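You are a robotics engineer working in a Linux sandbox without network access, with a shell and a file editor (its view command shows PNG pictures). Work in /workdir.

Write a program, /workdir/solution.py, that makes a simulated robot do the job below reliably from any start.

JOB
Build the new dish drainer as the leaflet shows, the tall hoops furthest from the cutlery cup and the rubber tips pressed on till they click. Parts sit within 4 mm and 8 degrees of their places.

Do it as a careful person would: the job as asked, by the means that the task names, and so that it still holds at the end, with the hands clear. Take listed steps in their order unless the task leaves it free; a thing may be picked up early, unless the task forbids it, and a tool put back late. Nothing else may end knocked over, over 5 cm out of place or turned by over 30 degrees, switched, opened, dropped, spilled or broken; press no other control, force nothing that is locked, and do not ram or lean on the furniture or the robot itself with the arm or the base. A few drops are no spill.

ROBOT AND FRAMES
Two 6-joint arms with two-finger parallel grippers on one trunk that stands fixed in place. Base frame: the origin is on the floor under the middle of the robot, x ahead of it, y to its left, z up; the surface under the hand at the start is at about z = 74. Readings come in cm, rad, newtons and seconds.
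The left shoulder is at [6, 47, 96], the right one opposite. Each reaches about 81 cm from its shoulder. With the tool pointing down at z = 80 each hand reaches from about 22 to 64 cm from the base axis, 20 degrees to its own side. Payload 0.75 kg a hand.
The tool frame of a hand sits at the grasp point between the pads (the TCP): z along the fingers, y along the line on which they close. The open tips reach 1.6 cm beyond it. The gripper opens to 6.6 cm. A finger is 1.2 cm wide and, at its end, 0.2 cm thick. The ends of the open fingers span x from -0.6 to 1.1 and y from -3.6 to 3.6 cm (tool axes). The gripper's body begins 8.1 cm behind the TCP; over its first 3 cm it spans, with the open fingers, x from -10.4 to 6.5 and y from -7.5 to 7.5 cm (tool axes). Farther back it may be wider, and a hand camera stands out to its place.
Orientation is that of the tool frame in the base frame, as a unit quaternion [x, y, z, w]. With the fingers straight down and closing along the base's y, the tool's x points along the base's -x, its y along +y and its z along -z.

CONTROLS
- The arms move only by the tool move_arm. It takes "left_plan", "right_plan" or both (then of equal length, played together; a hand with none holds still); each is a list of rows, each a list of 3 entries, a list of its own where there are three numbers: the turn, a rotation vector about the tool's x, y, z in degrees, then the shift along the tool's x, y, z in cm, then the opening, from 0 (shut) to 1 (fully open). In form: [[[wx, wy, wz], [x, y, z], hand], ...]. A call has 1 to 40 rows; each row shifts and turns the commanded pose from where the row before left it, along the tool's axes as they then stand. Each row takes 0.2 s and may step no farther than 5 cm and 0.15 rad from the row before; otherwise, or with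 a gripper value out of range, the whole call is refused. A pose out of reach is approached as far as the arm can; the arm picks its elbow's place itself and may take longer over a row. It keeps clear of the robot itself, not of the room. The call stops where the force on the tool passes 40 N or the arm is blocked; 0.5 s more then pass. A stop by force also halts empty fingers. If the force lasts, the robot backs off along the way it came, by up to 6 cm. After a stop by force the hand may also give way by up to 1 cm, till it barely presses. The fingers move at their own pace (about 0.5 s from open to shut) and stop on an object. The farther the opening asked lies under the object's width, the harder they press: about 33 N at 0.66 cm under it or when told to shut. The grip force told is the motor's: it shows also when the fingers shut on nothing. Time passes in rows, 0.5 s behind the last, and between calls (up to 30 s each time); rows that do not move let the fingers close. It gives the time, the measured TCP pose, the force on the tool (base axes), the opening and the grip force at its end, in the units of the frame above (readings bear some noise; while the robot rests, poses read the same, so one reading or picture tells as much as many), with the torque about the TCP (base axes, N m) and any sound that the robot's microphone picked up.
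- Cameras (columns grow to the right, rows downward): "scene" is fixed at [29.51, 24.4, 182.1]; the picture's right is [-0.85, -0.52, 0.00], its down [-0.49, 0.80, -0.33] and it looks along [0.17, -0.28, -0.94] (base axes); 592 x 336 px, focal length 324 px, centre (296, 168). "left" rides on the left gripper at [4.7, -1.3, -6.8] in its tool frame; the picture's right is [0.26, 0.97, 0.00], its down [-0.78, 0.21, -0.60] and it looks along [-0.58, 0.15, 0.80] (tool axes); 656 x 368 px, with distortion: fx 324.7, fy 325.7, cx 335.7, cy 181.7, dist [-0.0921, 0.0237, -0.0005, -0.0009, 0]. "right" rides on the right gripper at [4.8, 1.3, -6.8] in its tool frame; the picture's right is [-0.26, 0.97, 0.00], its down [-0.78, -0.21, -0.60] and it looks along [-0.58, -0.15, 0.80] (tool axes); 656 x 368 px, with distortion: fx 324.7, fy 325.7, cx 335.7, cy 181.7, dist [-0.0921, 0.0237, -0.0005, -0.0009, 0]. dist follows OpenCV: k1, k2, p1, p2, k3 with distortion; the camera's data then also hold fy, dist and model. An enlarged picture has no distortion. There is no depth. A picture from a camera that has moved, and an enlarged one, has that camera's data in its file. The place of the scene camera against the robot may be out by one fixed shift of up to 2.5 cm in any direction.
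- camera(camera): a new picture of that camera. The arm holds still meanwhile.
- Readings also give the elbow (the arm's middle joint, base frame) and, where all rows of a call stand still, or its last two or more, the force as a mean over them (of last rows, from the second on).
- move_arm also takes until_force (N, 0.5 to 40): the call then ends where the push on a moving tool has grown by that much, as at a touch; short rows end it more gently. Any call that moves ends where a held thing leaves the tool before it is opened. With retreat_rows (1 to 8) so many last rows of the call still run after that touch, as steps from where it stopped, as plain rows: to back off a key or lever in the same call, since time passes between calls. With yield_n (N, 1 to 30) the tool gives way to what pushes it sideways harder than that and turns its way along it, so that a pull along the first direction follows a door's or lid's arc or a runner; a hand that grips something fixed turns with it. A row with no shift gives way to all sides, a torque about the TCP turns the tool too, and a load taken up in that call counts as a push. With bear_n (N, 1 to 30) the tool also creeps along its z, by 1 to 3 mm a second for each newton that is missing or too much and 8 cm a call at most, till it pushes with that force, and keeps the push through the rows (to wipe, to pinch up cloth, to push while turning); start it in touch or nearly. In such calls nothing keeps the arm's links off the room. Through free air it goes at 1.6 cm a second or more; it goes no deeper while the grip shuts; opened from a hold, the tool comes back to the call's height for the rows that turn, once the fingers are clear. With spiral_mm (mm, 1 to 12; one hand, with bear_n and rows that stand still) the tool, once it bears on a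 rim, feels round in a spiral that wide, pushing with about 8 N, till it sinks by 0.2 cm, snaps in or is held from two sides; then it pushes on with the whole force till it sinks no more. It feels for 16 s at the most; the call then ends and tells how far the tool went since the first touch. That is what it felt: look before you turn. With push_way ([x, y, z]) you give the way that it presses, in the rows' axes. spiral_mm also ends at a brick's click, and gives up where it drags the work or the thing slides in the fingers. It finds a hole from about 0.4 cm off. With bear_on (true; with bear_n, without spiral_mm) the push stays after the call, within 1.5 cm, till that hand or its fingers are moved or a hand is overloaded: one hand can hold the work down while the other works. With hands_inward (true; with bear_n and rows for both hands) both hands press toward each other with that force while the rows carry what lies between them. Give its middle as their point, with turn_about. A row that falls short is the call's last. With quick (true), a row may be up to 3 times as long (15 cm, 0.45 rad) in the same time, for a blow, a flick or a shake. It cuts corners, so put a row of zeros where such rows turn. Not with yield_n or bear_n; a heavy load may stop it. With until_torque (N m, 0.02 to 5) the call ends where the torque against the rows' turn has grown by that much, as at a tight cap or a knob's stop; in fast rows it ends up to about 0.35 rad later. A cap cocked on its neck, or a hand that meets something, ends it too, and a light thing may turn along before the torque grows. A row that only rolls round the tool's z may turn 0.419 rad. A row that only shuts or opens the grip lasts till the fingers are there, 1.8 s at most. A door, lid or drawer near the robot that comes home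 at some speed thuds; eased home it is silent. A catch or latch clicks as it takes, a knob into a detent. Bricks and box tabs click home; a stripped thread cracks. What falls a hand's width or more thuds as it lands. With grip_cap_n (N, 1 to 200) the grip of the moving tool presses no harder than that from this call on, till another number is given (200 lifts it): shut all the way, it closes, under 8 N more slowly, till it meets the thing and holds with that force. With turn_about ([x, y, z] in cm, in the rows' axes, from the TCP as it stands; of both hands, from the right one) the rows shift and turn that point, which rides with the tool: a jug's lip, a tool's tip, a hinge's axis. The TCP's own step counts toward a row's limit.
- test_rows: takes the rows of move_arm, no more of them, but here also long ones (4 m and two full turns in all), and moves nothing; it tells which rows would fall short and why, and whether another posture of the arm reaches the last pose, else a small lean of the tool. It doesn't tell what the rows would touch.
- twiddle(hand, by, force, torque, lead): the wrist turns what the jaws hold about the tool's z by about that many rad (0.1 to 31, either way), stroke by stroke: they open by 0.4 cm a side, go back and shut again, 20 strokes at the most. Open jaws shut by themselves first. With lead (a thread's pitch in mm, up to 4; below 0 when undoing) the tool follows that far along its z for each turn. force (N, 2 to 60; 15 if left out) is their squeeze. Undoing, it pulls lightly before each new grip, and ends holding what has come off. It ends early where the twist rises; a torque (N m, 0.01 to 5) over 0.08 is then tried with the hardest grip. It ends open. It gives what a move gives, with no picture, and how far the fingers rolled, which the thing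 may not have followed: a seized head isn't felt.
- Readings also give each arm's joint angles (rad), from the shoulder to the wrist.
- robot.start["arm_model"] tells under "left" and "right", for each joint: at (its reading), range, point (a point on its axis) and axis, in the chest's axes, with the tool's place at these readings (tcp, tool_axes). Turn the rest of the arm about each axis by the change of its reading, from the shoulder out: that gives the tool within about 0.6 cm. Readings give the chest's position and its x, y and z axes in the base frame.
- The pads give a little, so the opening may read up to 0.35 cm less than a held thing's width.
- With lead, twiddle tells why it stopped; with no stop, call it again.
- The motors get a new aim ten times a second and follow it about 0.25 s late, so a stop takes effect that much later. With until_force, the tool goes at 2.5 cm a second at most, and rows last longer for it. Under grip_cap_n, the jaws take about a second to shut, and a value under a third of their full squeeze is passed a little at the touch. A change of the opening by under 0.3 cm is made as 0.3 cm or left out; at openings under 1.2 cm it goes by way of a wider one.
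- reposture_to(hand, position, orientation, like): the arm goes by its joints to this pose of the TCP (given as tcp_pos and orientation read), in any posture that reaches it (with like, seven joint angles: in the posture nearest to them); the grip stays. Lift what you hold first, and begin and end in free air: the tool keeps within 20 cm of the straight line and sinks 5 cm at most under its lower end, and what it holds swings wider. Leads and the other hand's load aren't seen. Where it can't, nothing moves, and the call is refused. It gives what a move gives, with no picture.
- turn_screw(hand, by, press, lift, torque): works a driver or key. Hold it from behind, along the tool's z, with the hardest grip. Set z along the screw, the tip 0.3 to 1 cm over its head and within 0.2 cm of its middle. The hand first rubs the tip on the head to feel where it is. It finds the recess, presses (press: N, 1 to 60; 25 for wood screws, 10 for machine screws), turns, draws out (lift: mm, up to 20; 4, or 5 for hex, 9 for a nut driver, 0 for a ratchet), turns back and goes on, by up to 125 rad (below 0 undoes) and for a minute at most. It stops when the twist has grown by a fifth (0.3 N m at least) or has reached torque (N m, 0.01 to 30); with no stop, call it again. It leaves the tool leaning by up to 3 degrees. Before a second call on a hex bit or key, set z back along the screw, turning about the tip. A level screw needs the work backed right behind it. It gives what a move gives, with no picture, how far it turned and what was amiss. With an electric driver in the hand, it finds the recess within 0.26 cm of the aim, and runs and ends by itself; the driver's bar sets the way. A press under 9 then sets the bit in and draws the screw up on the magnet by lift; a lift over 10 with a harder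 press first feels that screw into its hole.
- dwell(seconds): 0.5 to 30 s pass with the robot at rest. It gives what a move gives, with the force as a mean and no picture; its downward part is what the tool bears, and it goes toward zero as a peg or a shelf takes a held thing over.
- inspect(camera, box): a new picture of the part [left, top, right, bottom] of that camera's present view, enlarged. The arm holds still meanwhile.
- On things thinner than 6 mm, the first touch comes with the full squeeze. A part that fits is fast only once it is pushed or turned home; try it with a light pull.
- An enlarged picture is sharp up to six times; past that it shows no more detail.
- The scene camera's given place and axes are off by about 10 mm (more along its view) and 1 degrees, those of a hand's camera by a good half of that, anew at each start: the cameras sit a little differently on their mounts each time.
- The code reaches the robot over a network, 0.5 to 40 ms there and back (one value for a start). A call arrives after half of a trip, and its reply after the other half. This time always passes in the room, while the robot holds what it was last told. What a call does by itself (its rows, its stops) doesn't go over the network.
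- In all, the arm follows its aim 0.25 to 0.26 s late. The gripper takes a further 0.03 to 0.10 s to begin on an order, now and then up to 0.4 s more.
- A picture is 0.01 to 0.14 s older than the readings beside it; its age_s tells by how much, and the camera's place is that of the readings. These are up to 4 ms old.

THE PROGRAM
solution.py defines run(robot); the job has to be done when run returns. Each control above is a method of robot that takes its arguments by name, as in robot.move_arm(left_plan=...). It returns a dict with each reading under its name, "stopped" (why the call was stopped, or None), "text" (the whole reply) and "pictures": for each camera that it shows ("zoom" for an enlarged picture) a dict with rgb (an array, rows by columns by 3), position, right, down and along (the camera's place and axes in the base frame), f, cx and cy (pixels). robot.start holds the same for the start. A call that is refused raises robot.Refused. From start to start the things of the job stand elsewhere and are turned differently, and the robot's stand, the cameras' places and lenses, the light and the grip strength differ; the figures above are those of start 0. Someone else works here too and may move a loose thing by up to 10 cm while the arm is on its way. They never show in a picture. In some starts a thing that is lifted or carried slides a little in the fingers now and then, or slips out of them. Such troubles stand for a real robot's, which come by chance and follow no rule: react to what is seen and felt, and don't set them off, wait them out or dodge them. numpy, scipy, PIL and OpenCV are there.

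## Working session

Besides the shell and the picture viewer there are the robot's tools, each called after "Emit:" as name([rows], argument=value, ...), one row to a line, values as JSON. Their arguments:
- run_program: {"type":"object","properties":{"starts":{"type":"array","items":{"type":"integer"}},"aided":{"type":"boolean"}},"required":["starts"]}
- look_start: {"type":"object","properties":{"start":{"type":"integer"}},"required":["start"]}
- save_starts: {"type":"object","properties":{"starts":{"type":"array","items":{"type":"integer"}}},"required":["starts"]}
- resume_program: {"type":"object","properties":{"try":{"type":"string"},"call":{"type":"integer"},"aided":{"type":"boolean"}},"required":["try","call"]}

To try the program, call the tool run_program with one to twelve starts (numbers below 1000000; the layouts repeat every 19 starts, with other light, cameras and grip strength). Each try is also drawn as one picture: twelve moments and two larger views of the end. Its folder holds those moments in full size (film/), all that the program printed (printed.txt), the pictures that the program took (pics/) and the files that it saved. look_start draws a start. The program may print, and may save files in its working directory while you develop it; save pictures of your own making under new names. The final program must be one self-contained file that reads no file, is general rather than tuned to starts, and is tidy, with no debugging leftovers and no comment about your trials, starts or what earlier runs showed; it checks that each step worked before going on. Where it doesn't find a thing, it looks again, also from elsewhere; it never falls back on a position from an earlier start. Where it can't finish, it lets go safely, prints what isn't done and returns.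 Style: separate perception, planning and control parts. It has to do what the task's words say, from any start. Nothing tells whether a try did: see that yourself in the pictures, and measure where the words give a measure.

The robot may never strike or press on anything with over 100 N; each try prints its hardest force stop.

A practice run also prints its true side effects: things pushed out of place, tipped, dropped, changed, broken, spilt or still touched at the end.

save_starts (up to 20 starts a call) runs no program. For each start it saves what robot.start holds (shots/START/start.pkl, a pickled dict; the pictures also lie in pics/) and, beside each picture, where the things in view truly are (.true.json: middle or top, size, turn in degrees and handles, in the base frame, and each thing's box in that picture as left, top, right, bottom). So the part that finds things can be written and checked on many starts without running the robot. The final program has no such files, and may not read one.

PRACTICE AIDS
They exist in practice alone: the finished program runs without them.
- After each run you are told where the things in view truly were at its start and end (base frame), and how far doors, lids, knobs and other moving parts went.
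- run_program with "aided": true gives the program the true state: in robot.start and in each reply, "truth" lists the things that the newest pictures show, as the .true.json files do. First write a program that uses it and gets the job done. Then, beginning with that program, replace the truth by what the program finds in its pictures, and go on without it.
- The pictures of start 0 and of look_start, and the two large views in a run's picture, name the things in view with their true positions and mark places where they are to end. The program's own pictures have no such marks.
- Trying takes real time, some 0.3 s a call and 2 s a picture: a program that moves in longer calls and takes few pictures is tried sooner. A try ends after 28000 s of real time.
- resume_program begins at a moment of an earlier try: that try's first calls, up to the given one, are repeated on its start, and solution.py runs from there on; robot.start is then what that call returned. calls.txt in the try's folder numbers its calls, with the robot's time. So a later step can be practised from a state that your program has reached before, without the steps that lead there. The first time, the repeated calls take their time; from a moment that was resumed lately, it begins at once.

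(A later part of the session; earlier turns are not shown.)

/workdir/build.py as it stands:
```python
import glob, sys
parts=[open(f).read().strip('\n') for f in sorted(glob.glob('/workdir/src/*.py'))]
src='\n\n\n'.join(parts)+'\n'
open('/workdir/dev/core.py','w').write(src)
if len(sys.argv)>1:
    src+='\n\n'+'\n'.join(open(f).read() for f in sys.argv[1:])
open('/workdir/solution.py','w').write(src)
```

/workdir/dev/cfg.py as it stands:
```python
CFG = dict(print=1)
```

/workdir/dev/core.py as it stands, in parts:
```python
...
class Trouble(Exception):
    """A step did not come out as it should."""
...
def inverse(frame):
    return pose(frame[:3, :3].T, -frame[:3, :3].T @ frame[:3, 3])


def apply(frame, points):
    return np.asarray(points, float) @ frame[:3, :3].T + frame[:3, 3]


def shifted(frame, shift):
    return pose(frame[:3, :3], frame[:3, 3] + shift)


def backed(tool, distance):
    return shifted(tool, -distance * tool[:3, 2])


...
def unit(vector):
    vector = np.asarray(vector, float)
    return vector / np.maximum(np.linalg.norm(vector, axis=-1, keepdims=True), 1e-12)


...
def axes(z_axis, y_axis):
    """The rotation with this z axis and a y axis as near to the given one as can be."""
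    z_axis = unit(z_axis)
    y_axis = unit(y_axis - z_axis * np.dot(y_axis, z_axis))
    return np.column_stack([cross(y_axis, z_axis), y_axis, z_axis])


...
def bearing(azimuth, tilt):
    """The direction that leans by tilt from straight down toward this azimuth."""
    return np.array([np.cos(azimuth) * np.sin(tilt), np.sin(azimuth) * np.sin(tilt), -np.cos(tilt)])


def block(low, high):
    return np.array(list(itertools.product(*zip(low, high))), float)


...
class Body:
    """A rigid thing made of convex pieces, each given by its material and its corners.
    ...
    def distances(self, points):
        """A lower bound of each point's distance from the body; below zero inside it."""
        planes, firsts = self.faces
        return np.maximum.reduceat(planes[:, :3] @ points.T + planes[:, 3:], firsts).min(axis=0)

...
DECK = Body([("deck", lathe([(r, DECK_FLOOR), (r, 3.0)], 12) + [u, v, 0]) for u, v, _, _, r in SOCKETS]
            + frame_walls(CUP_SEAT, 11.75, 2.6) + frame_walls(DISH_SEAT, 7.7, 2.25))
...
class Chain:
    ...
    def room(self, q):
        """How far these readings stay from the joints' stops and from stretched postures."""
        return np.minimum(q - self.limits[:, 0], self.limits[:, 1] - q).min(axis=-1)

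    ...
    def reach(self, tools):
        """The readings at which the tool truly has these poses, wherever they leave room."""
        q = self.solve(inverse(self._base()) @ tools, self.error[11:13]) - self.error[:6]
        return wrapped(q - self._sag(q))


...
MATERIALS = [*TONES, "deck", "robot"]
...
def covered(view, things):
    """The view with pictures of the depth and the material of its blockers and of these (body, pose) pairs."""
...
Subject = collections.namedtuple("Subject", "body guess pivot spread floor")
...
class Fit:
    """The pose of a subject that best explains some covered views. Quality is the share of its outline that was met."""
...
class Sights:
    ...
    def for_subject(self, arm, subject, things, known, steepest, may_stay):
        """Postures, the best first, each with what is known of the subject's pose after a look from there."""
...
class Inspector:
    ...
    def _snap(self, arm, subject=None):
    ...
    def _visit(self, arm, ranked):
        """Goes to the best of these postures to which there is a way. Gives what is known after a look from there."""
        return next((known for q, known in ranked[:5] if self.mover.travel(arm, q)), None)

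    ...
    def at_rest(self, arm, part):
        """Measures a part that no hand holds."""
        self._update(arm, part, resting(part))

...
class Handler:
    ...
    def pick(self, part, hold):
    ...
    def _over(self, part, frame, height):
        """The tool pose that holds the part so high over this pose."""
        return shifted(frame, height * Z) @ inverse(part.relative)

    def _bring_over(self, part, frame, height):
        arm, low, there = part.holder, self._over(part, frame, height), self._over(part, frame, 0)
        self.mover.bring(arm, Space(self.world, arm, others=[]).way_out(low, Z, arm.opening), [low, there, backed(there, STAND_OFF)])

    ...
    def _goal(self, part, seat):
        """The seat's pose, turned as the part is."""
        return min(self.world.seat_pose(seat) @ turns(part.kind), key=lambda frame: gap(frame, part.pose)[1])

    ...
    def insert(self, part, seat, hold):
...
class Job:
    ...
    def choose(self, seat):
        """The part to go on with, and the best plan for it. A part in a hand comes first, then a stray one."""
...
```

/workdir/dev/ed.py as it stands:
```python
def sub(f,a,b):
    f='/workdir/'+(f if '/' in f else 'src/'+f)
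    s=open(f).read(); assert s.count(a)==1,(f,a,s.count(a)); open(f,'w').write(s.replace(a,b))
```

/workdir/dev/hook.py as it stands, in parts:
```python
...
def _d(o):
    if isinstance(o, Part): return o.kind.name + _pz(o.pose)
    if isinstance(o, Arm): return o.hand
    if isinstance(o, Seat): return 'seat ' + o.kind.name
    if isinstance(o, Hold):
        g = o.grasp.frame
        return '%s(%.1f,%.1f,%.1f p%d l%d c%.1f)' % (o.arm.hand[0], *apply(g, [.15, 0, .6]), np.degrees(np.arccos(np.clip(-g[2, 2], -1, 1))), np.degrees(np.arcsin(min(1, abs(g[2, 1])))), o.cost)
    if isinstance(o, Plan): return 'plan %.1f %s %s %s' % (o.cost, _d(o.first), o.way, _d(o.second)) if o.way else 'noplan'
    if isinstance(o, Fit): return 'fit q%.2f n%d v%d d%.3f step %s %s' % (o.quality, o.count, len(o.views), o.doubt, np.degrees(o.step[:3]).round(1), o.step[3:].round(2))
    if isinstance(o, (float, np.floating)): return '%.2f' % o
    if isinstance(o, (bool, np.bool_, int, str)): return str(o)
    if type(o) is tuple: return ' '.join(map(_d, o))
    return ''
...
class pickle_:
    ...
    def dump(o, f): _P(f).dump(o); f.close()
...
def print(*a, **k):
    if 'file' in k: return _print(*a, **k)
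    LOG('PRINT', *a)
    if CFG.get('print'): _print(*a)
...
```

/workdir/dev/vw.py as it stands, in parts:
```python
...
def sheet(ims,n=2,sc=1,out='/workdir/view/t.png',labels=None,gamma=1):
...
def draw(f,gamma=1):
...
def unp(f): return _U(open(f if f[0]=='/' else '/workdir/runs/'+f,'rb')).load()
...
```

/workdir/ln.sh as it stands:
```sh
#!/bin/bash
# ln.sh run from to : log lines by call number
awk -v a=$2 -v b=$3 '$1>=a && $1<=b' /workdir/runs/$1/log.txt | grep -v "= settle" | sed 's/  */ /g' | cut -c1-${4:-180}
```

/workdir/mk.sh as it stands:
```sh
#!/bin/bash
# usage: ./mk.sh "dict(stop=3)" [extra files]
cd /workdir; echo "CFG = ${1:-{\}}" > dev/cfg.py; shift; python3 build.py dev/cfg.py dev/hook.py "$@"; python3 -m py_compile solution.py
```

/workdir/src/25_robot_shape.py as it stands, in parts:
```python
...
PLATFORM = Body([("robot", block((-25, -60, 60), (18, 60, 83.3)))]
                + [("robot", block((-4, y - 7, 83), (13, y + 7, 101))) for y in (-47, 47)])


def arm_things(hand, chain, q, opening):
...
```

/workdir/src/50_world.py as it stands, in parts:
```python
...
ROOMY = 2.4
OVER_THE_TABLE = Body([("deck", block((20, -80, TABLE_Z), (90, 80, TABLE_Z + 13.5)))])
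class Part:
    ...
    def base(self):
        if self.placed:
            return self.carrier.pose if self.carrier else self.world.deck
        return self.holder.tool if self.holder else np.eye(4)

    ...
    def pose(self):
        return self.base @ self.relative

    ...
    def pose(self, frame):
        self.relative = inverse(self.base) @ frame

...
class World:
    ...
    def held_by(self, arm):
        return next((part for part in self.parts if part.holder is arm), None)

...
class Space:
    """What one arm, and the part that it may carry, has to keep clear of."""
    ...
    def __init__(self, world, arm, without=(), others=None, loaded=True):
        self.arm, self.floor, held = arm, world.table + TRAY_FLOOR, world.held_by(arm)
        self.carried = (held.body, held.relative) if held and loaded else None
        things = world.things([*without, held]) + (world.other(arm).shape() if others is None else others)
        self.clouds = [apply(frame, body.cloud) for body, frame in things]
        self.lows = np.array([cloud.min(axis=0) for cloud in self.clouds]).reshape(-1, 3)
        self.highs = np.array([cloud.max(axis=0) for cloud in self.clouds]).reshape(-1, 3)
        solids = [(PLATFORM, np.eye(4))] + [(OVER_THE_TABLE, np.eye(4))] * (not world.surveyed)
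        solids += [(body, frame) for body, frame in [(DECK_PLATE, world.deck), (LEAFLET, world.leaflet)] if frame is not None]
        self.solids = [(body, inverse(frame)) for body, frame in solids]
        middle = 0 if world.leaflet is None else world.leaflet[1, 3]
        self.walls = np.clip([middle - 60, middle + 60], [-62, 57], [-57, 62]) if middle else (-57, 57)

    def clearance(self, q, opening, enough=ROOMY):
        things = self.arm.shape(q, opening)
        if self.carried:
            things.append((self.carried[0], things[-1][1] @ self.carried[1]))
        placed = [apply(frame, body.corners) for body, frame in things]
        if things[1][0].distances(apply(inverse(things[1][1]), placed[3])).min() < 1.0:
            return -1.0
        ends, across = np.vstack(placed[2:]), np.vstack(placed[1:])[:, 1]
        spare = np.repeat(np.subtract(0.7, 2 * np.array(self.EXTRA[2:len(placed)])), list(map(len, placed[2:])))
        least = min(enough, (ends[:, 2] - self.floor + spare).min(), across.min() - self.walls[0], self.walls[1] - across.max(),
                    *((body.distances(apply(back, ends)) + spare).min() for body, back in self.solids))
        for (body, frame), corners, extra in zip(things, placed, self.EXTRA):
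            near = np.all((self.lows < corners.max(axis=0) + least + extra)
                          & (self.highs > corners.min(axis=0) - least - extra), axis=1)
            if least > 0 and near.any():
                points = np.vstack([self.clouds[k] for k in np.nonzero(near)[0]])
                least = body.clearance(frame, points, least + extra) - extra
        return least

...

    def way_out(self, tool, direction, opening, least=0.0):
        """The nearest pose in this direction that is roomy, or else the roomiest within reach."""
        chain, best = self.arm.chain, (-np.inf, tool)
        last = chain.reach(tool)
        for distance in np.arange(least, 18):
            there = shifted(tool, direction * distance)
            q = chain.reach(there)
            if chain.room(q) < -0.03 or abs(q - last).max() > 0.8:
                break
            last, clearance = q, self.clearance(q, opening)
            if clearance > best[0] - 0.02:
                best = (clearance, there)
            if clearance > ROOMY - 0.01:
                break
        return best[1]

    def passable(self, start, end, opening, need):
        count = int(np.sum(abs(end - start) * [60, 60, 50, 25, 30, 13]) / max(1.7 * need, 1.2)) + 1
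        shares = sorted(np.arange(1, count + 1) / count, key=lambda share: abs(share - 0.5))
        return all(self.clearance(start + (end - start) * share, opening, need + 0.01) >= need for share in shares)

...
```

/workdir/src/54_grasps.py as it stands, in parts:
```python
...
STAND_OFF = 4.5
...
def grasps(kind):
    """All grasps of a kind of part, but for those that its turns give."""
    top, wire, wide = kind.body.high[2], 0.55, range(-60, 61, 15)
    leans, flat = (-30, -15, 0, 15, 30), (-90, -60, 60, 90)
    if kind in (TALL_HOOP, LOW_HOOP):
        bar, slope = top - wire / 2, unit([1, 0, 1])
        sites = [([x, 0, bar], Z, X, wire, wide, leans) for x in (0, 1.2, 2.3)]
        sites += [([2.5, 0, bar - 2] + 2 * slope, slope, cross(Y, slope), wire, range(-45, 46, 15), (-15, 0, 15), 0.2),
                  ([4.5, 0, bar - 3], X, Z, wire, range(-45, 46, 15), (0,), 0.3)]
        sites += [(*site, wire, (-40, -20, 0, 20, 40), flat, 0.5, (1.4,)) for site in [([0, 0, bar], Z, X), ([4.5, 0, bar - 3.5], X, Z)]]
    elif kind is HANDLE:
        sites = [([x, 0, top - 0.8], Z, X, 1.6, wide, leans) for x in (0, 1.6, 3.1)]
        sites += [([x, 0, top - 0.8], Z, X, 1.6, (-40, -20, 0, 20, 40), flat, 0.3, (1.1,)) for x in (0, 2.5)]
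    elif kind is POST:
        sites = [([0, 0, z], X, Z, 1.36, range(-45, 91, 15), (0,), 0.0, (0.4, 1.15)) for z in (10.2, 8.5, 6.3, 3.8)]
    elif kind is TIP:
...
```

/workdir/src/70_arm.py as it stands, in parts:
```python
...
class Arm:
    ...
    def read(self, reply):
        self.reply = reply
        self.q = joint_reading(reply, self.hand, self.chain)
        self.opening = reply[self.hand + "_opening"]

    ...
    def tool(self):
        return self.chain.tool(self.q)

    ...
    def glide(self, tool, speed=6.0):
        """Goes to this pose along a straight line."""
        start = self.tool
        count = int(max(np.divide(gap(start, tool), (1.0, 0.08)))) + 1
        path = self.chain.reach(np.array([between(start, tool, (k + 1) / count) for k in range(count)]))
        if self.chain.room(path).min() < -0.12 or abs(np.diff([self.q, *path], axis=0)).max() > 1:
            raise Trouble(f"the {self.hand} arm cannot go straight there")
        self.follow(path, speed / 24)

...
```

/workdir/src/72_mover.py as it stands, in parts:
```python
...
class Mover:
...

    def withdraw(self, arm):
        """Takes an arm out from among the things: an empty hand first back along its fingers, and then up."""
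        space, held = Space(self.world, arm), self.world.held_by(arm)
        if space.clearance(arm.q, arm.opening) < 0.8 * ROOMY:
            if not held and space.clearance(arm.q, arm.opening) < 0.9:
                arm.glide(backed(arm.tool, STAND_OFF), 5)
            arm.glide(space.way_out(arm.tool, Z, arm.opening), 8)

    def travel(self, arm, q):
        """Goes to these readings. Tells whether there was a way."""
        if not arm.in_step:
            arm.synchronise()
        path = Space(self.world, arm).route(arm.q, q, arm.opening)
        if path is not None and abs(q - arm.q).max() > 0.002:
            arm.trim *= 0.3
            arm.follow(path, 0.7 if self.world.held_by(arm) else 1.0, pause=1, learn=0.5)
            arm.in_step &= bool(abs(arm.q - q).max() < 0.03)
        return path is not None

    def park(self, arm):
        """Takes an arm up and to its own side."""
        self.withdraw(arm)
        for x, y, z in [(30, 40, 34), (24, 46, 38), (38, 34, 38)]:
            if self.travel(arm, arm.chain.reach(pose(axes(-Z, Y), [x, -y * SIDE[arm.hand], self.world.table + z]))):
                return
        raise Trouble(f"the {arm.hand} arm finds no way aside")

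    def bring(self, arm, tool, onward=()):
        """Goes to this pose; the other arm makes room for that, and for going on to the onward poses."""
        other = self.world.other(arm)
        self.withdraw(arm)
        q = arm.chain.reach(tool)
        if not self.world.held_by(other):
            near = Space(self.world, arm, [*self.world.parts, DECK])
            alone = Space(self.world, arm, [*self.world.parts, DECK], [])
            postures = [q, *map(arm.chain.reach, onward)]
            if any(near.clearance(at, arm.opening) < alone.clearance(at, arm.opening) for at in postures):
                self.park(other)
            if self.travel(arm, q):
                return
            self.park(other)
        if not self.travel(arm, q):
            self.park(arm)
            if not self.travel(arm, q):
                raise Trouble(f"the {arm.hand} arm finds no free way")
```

```bash
cd /workdir; python3 - <<'E'
import sys; sys.path.insert(0,'dev')
from ed import sub
sub('25_robot_shape.py','''for y in (-47, 47)])
''','''for y in (-47, 47)])
TRUNK = Body([("robot", block((-40, -22, 60), (8, 22, 200)))])
''')
sub('50_world.py','solids = [(PLATFORM, np.eye(4))] + [(OVER_THE_TABLE, np.eye(4))] * (not world.surveyed)','solids = [(body, np.eye(4)) for body in [PLATFORM, TRUNK] + [OVER_THE_TABLE] * (not world.surveyed)]')
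sub('50_world.py','''        if things[1][0].distances(apply(inverse(things[1][1]), placed[3])).min() < 1.0:
            return -1.0
''','''        folded = 3 * (things[1][0].distances(apply(inverse(things[1][1]), placed[3])).min() - 0.4)
''')
sub('50_world.py','least = min(enough, (ends','least = min(enough, folded, (ends')
s=open('src/50_world.py').read()
a=s.index('    def way_out('); b=s.index('    def passable(')
s=s[:a]+'''    def way_out(self, tool, direction, opening, least=0.0, most=17.0):
        """The nearest pose in this direction that is roomy, or else the roomiest that can be reached along it."""
        chain, best = self.arm.chain, (-np.inf, tool)
        last = chain.reach(tool)
        tightest = min(self.clearance(last, opening), 0.6) - 0.4
        for distance in np.arange(least, most + 0.1):
            there = shifted(tool, direction * distance)
            q = chain.reach(there)
            if chain.room(q) < min(chain.room(last), -0.03) or abs(q - last).max() > 0.8:
                break
            last, clearance = q, self.clearance(q, opening)
            if clearance > best[0] - 0.02:
                best = (clearance, there)
            if not tightest < clearance < ROOMY - 0.01:
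                break
        return best[1]

'''+s[b:]
open('src/50_world.py','w').write(s)
sub('70_arm.py','''        if self.chain.room(path).min() < -0.12 or''','''        if self.chain.room(path).min() < min(self.chain.room(self.q) - 0.02, -0.12) or''')
s=open('src/72_mover.py').read()
a=s.index('    def withdraw('); b=s.index('    def travel(')
s=s[:a]+'''    def withdraw(self, arm):
        """Takes an arm out from among the things: an empty hand first back along its fingers, then up and inward."""
        space = Space(self.world, arm)
        inward = unit(Z + unit(arm.chain.shoulder - arm.tool[:3, 3]))
        ways = [(0.9, -arm.tool[:3, 2], STAND_OFF)] * (not self.world.held_by(arm)) + [(0.8 * ROOMY, Z, 17), (0.9, inward, 10)]
        for wanted, direction, most in ways:
            if space.clearance(arm.q, arm.opening) < wanted:
                arm.glide(space.way_out(arm.tool, direction, arm.opening, most=most), 7)

'''+s[b:]
a=s.index('    def bring(')
s=s[:a]+'''    def make_room(self, arm, tools):
        """Takes the other arm aside if it is idle and would be near this one at any of these poses."""
        other, things = self.world.other(arm), [*self.world.parts, DECK]
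        near, alone = Space(self.world, arm, things), Space(self.world, arm, things, [])
        postures = [] if self.world.held_by(other) else arm.chain.reach(np.array(tools))
        if any(near.clearance(q, arm.opening) < alone.clearance(q, arm.opening) for q in postures):
            self.park(other)

    def bring(self, arm, tool, onward=()):
        """Goes to this pose; the other arm makes room for that, and for going on to the onward poses."""
        other, q = self.world.other(arm), arm.chain.reach(tool)
        self.withdraw(arm)
        self.make_room(arm, [tool, *onward])
        for aside in [other] * (not self.world.held_by(other)) + [arm]:
            if self.travel(arm, q):
                return
            self.park(aside)
        if not self.travel(arm, q):
            raise Trouble(f"the {arm.hand} arm finds no free way")
'''
open('src/72_mover.py','w').write(s)
sub('54_grasps.py',"range(-45, 46, 15), (-15, 0, 15), 0.2),","range(-45, 46, 15), (0,), 0.2),")
E
cat > dev/s_tip.py <<'E'
def _script(job):
    seat=job.seats[15]; part,plan=job.choose(seat); job.handler.pick(part,plan.first)
    part,plan=job.choose(seat); h=job.handler; arm=part.holder; obs=job.world.other(arm); ins=job.inspector; w=job.world
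    def sub(): return Subject(part.body, part.pose, backed(part.holder.tool, -0.5), (0.05, 0.08, 0.04, 0.3, 0.15, 0.3), 0)
    out=[]
    def own(): out.append(('own',covered(ins._snap(arm,sub()),w.things([part])),covered(ins._snap(arm),w.things([part])),sub(),seat.base.part.pose))
    own(); h._bring_over(part,plan.second.frame,3.1); own()
    ins.at_rest(obs,seat.base.part)
    for ht in (6,3,1.8): arm.glide(h._over(part,h._goal(part,seat),ht),8); own()
    arm.glide(h._over(part,h._goal(part,seat),6),8)
    job.mover.park(obs)
    job.mover.bring(arm,pose(axes(bearing(1.2,1.0),X),[42,-5,100])); own()
    for k in range(6):
        s=sub(); things=w.things([part])
        ins._visit(obs, ins.sights.for_subject(obs, s, things, np.diag(1/np.square(s.spread)), 1.5, False)[k%3:])
        out.append(('obs',covered(ins._snap(obs,s),things),None,s,None))
    pickle.dump(out,open('tip.pkl','wb'))
CFG['script']=_script
E
ls runs/026_start1/state | tail -2; ./mk.sh "dict(print=1,state='/workdir/runs/026_start1/state/15_1205.pkl')" dev/s_tip.py
```

```text
14_1131.pkl
15_1205.pkl
```

Emit:
resume_program(try="026_start1", call=1205)

```text
start 1: the program ran to its end; ended at 2290 s after 46 calls; force stops 0; side effects: drainer tip is still touched; picture: runs/030_start1/film.png
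truly, at the start (base frame, cm): drainer deck middle [56.7, 0.9, 75.5], turned -87.0 degrees; tall plate hoop middle [62.3, 42.8, 79.3], turned -95.0 degrees; tall plate hoop middle [46.2, 35.6, 79.3], turned -95.0 degrees; tall plate hoop middle [61.6, 34.3, 79.3], turned -95.0 degrees; tall plate hoop middle [47.0, 44.2, 79.3], turned -95.0 degrees; low saucer hoop middle [61.9, 38.6, 77.6], turned -95.0 degrees; low saucer hoop middle [45.8, 31.4, 77.6], turned -95.0 degrees; low saucer hoop middle [61.2, 30.0, 77.6], turned -95.0 degrees; low saucer hoop middle [46.6, 39.9, 77.6], turned -95.0 degrees; beech drainer handle middle [60.8, 25.7, 77.4], turned -95.0 degrees; beech drainer handle middle [45.5, 27.1, 77.4], turned -95.0 degrees; beech glass post middle [64.6, -24.5, 80.4], turned -90.0 degrees; beech glass post middle [64.6, -30.0, 80.4], turned -90.0 degrees; beech glass post middle [64.6, -35.5, 80.4], turned -90.0 degrees; black cutlery cup middle [52.3, -26.4, 78.4], turned -90.0 degrees; teal cutlery divider middle [57.7, -38.5, 79.3], turned -90.0 degrees
truly, at the end (base frame, cm): drainer deck middle [56.7, 0.9, 75.5], turned -87.0 degrees; tall plate hoop middle [52.5, 5.4, 80.3], turned -87.0 degrees; tall plate hoop middle [52.1, 12.9, 80.3], turned 93.0 degrees; tall plate hoop middle [52.4, 8.0, 80.3], turned -87.0 degrees; tall plate hoop middle [52.2, 10.3, 80.3], turned 93.0 degrees; low saucer hoop middle [53.0, -5.0, 78.6], turned 93.0 degrees; low saucer hoop middle [52.6, 2.8, 78.6], turned -87.0 degrees; low saucer hoop middle [52.9, -2.4, 78.6], turned 93.0 degrees; low saucer hoop middle [52.8, 0.0, 78.6], turned 93.0 degrees; beech drainer handle middle [57.6, -15.1, 78.4], turned 93.0 degrees; beech drainer handle middle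 [56.0, 16.8, 78.4], turned 93.0 degrees; beech glass post middle [65.2, -2.8, 81.4], turned -148.0 degrees; beech glass post middle [64.4, 12.3, 81.4], turned -40.0 degrees; beech glass post middle [64.8, 4.8, 81.4], turned -39.0 degrees; black cutlery cup middle [52.3, -26.4, 78.4], turned -90.0 degrees; teal cutlery divider middle [57.7, -38.5, 79.3], turned -90.0 degrees
```

```bash
cd /workdir/dev; cat > t.py <<'E'
from vw import *
O=unp('030_start1/tip.pkl'); ims=[]
for kind,v,wh,sub,post in O[:6]+O[6:8]:
    f=Fit([v],sub); print(kind,'q%.2f n%d'%(f.quality,f.count),np.degrees(f.step[:3]),f.step[3:],f.doubt)
    im=draw(f)[0]; m=((v.cover[...,1]==MATERIALS.index('robot'))*255).astype(np.uint8); cv2.drawContours(im,cv2.findContours(m,1,1)[0],-1,(255,255,0),1); ims.append(im)
f=Fit([o[1] for o in O[6:]],O[6][3]); print('all obs q%.2f n%d'%(f.quality,f.count),np.degrees(f.step[:3]),f.step[3:],f.doubt)
sheet([ims[0],ims[2],ims[4],O[4][2].rgb,ims[6],ims[7]],2,.8,gamma=.7)
E
python3 t.py
```

```text
own q0.93 n14 [-0.06  1.12  0.05] [-0.09 -0.    0.08] 0.26379692604376
own q0.93 n14 [-0.13  0.69  0.11] [-0.06  0.01  0.1 ] 0.2639054329507648
own q0.93 n14 [-0.21  0.4   0.16] [-0.09  0.03  0.08] 0.2629635004056596
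own q0.93 n14 [-0.12  0.68  0.1 ] [-0.07  0.01  0.09] 0.26461414447391884
own q1.00 n16 [-0.05  1.07  0.04] [-0.05 -0.05  0.08] 0.25819079457445887
own q1.00 n17 [ 0.2   0.83 -0.09] [ 0.   -0.08  0.09] 0.18430677115054417
obs q1.00 n16 [ 0.52 -0.2  -0.32] [-0.1  -0.18  0.23] 0.20340024844673713
obs q0.62 n13 [-0.15 -0.19  0.13] [ 0.09 -0.02  0.16] 0.24092032590455437
all obs q0.68 n79 [ 0.57 -0.43 -0.31] [ 0.07 -0.22  0.2 ] 0.081398238793122
```

View /workdir/view/t.png

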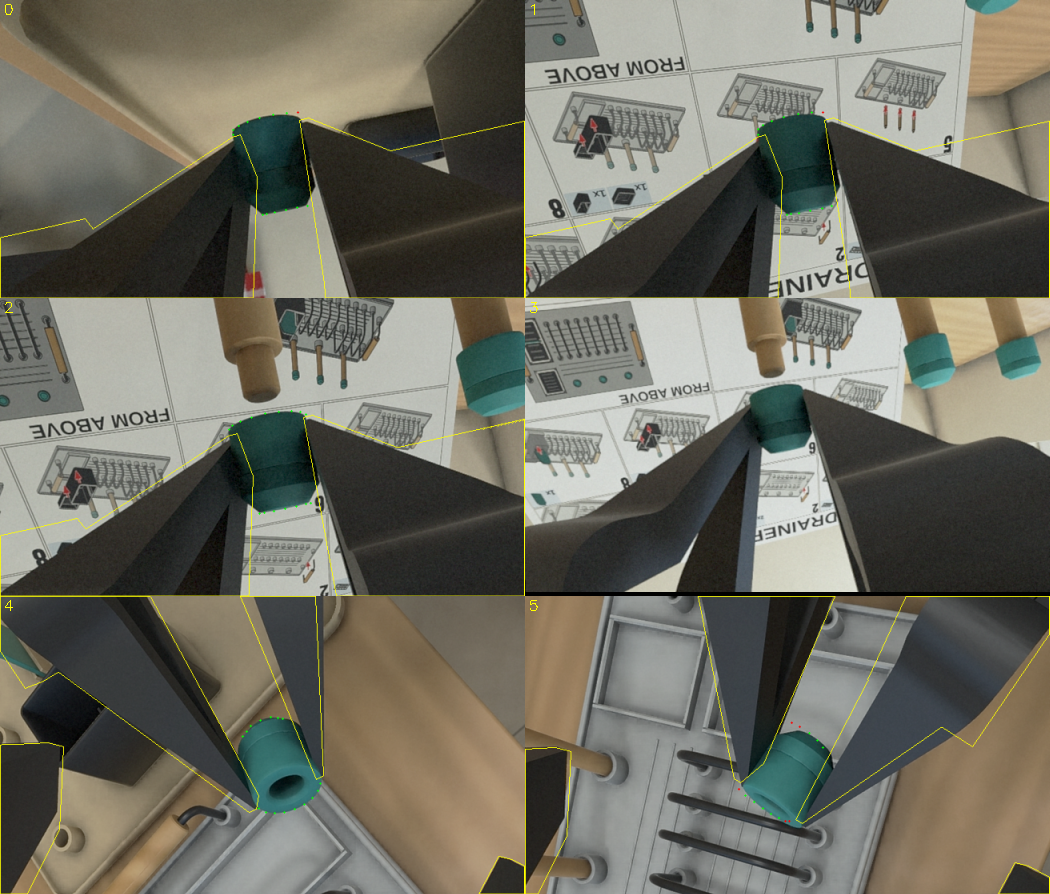

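```bash
cd /workdir; cat > dev/depth.py <<'E'
import sys,re,glob,collections
D=collections.defaultdict(list)
for r in sorted(sum([glob.glob('/workdir/runs/%s*'%a) for a in sys.argv[1:]],[])):
    t=None
    for l in open(r+'/log.txt'):
        if ' cal ' in l: t=float(re.search(r'table ([\d.]+)',l)[1])
        m=re.search(r'= (_lower) ([a-z ]+)\[([-\d.]+) ([-\d.]+) ([-\d.]+) h(-?\d+) l([\d.]+)\] -> (\S+)',l)
        if m and t and m[2]!='tip': D[m[2]].append('%.1f%s'%(float(m[5])-t-1.4,'' if m[8]=='True' else '!'))
for k,v in D.items(): print(k,' '.join(v))
E
python3 dev/depth.py 024 026; ./ln.sh 026_start7 712 720 130;  ./ln.sh 026_start7 742 748 130
```

```text
handle -0.2 -0.1 1.5! -0.1 1.6! -0.0 0.3 1.9! 0.1 0.2 0.6! 0.4 0.3 0.1
tall hoop -0.3 -0.3 -0.2 -0.3 -0.3 -0.2 -0.1 -0.2 -0.2 -0.1 1.6! -0.3 0.1 0.2 -0.2 1.2! -0.2 1.5! -0.2 1.3! -0.0 2.0! 0.3 -0.2 -0.2 -0.1
low hoop 0.1 -0.2 -0.1 -0.1 -0.1 -0.2 -0.4 -0.2 -0.1 -0.0 -0.2 1.4! -0.1 0.1 -0.2 0.1 -0.3 1.4! 1.3! 1.3! 1.1! 0.0 -0.1 -0.1 -0.1
post 0.1 0.1 1.7! -0.1 1.2! 0.1 -0.0 -0.2 0.2 0.2 2.2! 0.7! 0.5! 0.2 0.7! 0.6! 0.7! 0.4 0.1 0.0
sponge dish -0.1 -0.1
cup 1.0! 0.6! -0.1 1.0! 0.9! 0.8! 1.2! 1.0! 0.2
divider 0.5 0.3
 715 1292 = _line_up post[60.51 8.73 77.38 h-1 l0.2] -> 0.09 
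 716 1293 = _enter post[60.50 8.84 76.60 h-1 l0.1] -> True 
 717 1294 = _lower post[60.87 8.57 75.90 h-1 l1.1] -> False 
 718 1297 X insert the post did not go in 
 718 1297 PRINT Looking again, as the post did not go in.
 718 1297 > recover post[60.64 8.77 78.90 h-0 l0.2] False
 719 1298 = choose seat post -> post[60.68 8.76 78.97 h-0 l0.2] plan 0.2 l(-0.2,0.1,9.9 p28 l0 c0.0) insert l(-0.2,0.1,9.9 p28 l0 
 719 1298 > insert post[60.68 8.76 78.97 h-0 l0.2] seat post l(-0.2,0.1,9.9 p28 l0 c0.0)
 744 1335 = _line_up post[60.38 8.88 76.85 h-1 l0.0] -> 0.12 
 745 1336 = _enter post[60.38 8.94 75.87 h-0 l0.4] -> True 
 746 1337 = _lower post[60.91 8.61 75.78 h-1 l0.9] -> False 
 747 1339 X insert the post did not go in 
 747 1339 PRINT Looking again, as the post did not go in.
 747 1339 > recover post[60.67 8.80 79.09 h-1 l0.3] False
```

```bash
cd /workdir; wc -c src/*.py; ls runs | tail -5; cat mk.sh
```

```text
   847 src/00_head.py
  2817 src/10_geometry.py
  4263 src/15_body.py
  4603 src/20_kit.py
  1963 src/25_robot_shape.py
  5144 src/30_kinematics.py
  6155 src/40_view.py
 10122 src/42_calib.py
  9850 src/44_fit.py
  7003 src/46_search.py
  7329 src/50_world.py
  3727 src/52_sights.py
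  7552 src/54_grasps.py
  8876 src/56_plan.py
  6360 src/70_arm.py
  2894 src/72_mover.py
  9641 src/74_inspector.py
  9299 src/76_handler.py
  9614 src/90_job.py
118059 total
027_start7
027_start9
028_start7
029_start7
030_start1
#!/bin/bash
# usage: ./mk.sh "dict(stop=3)" [extra files]
cd /workdir; echo "CFG = ${1:-{\}}" > dev/cfg.py; shift; python3 build.py dev/cfg.py dev/hook.py "$@"; python3 -m py_compile solution.py
```

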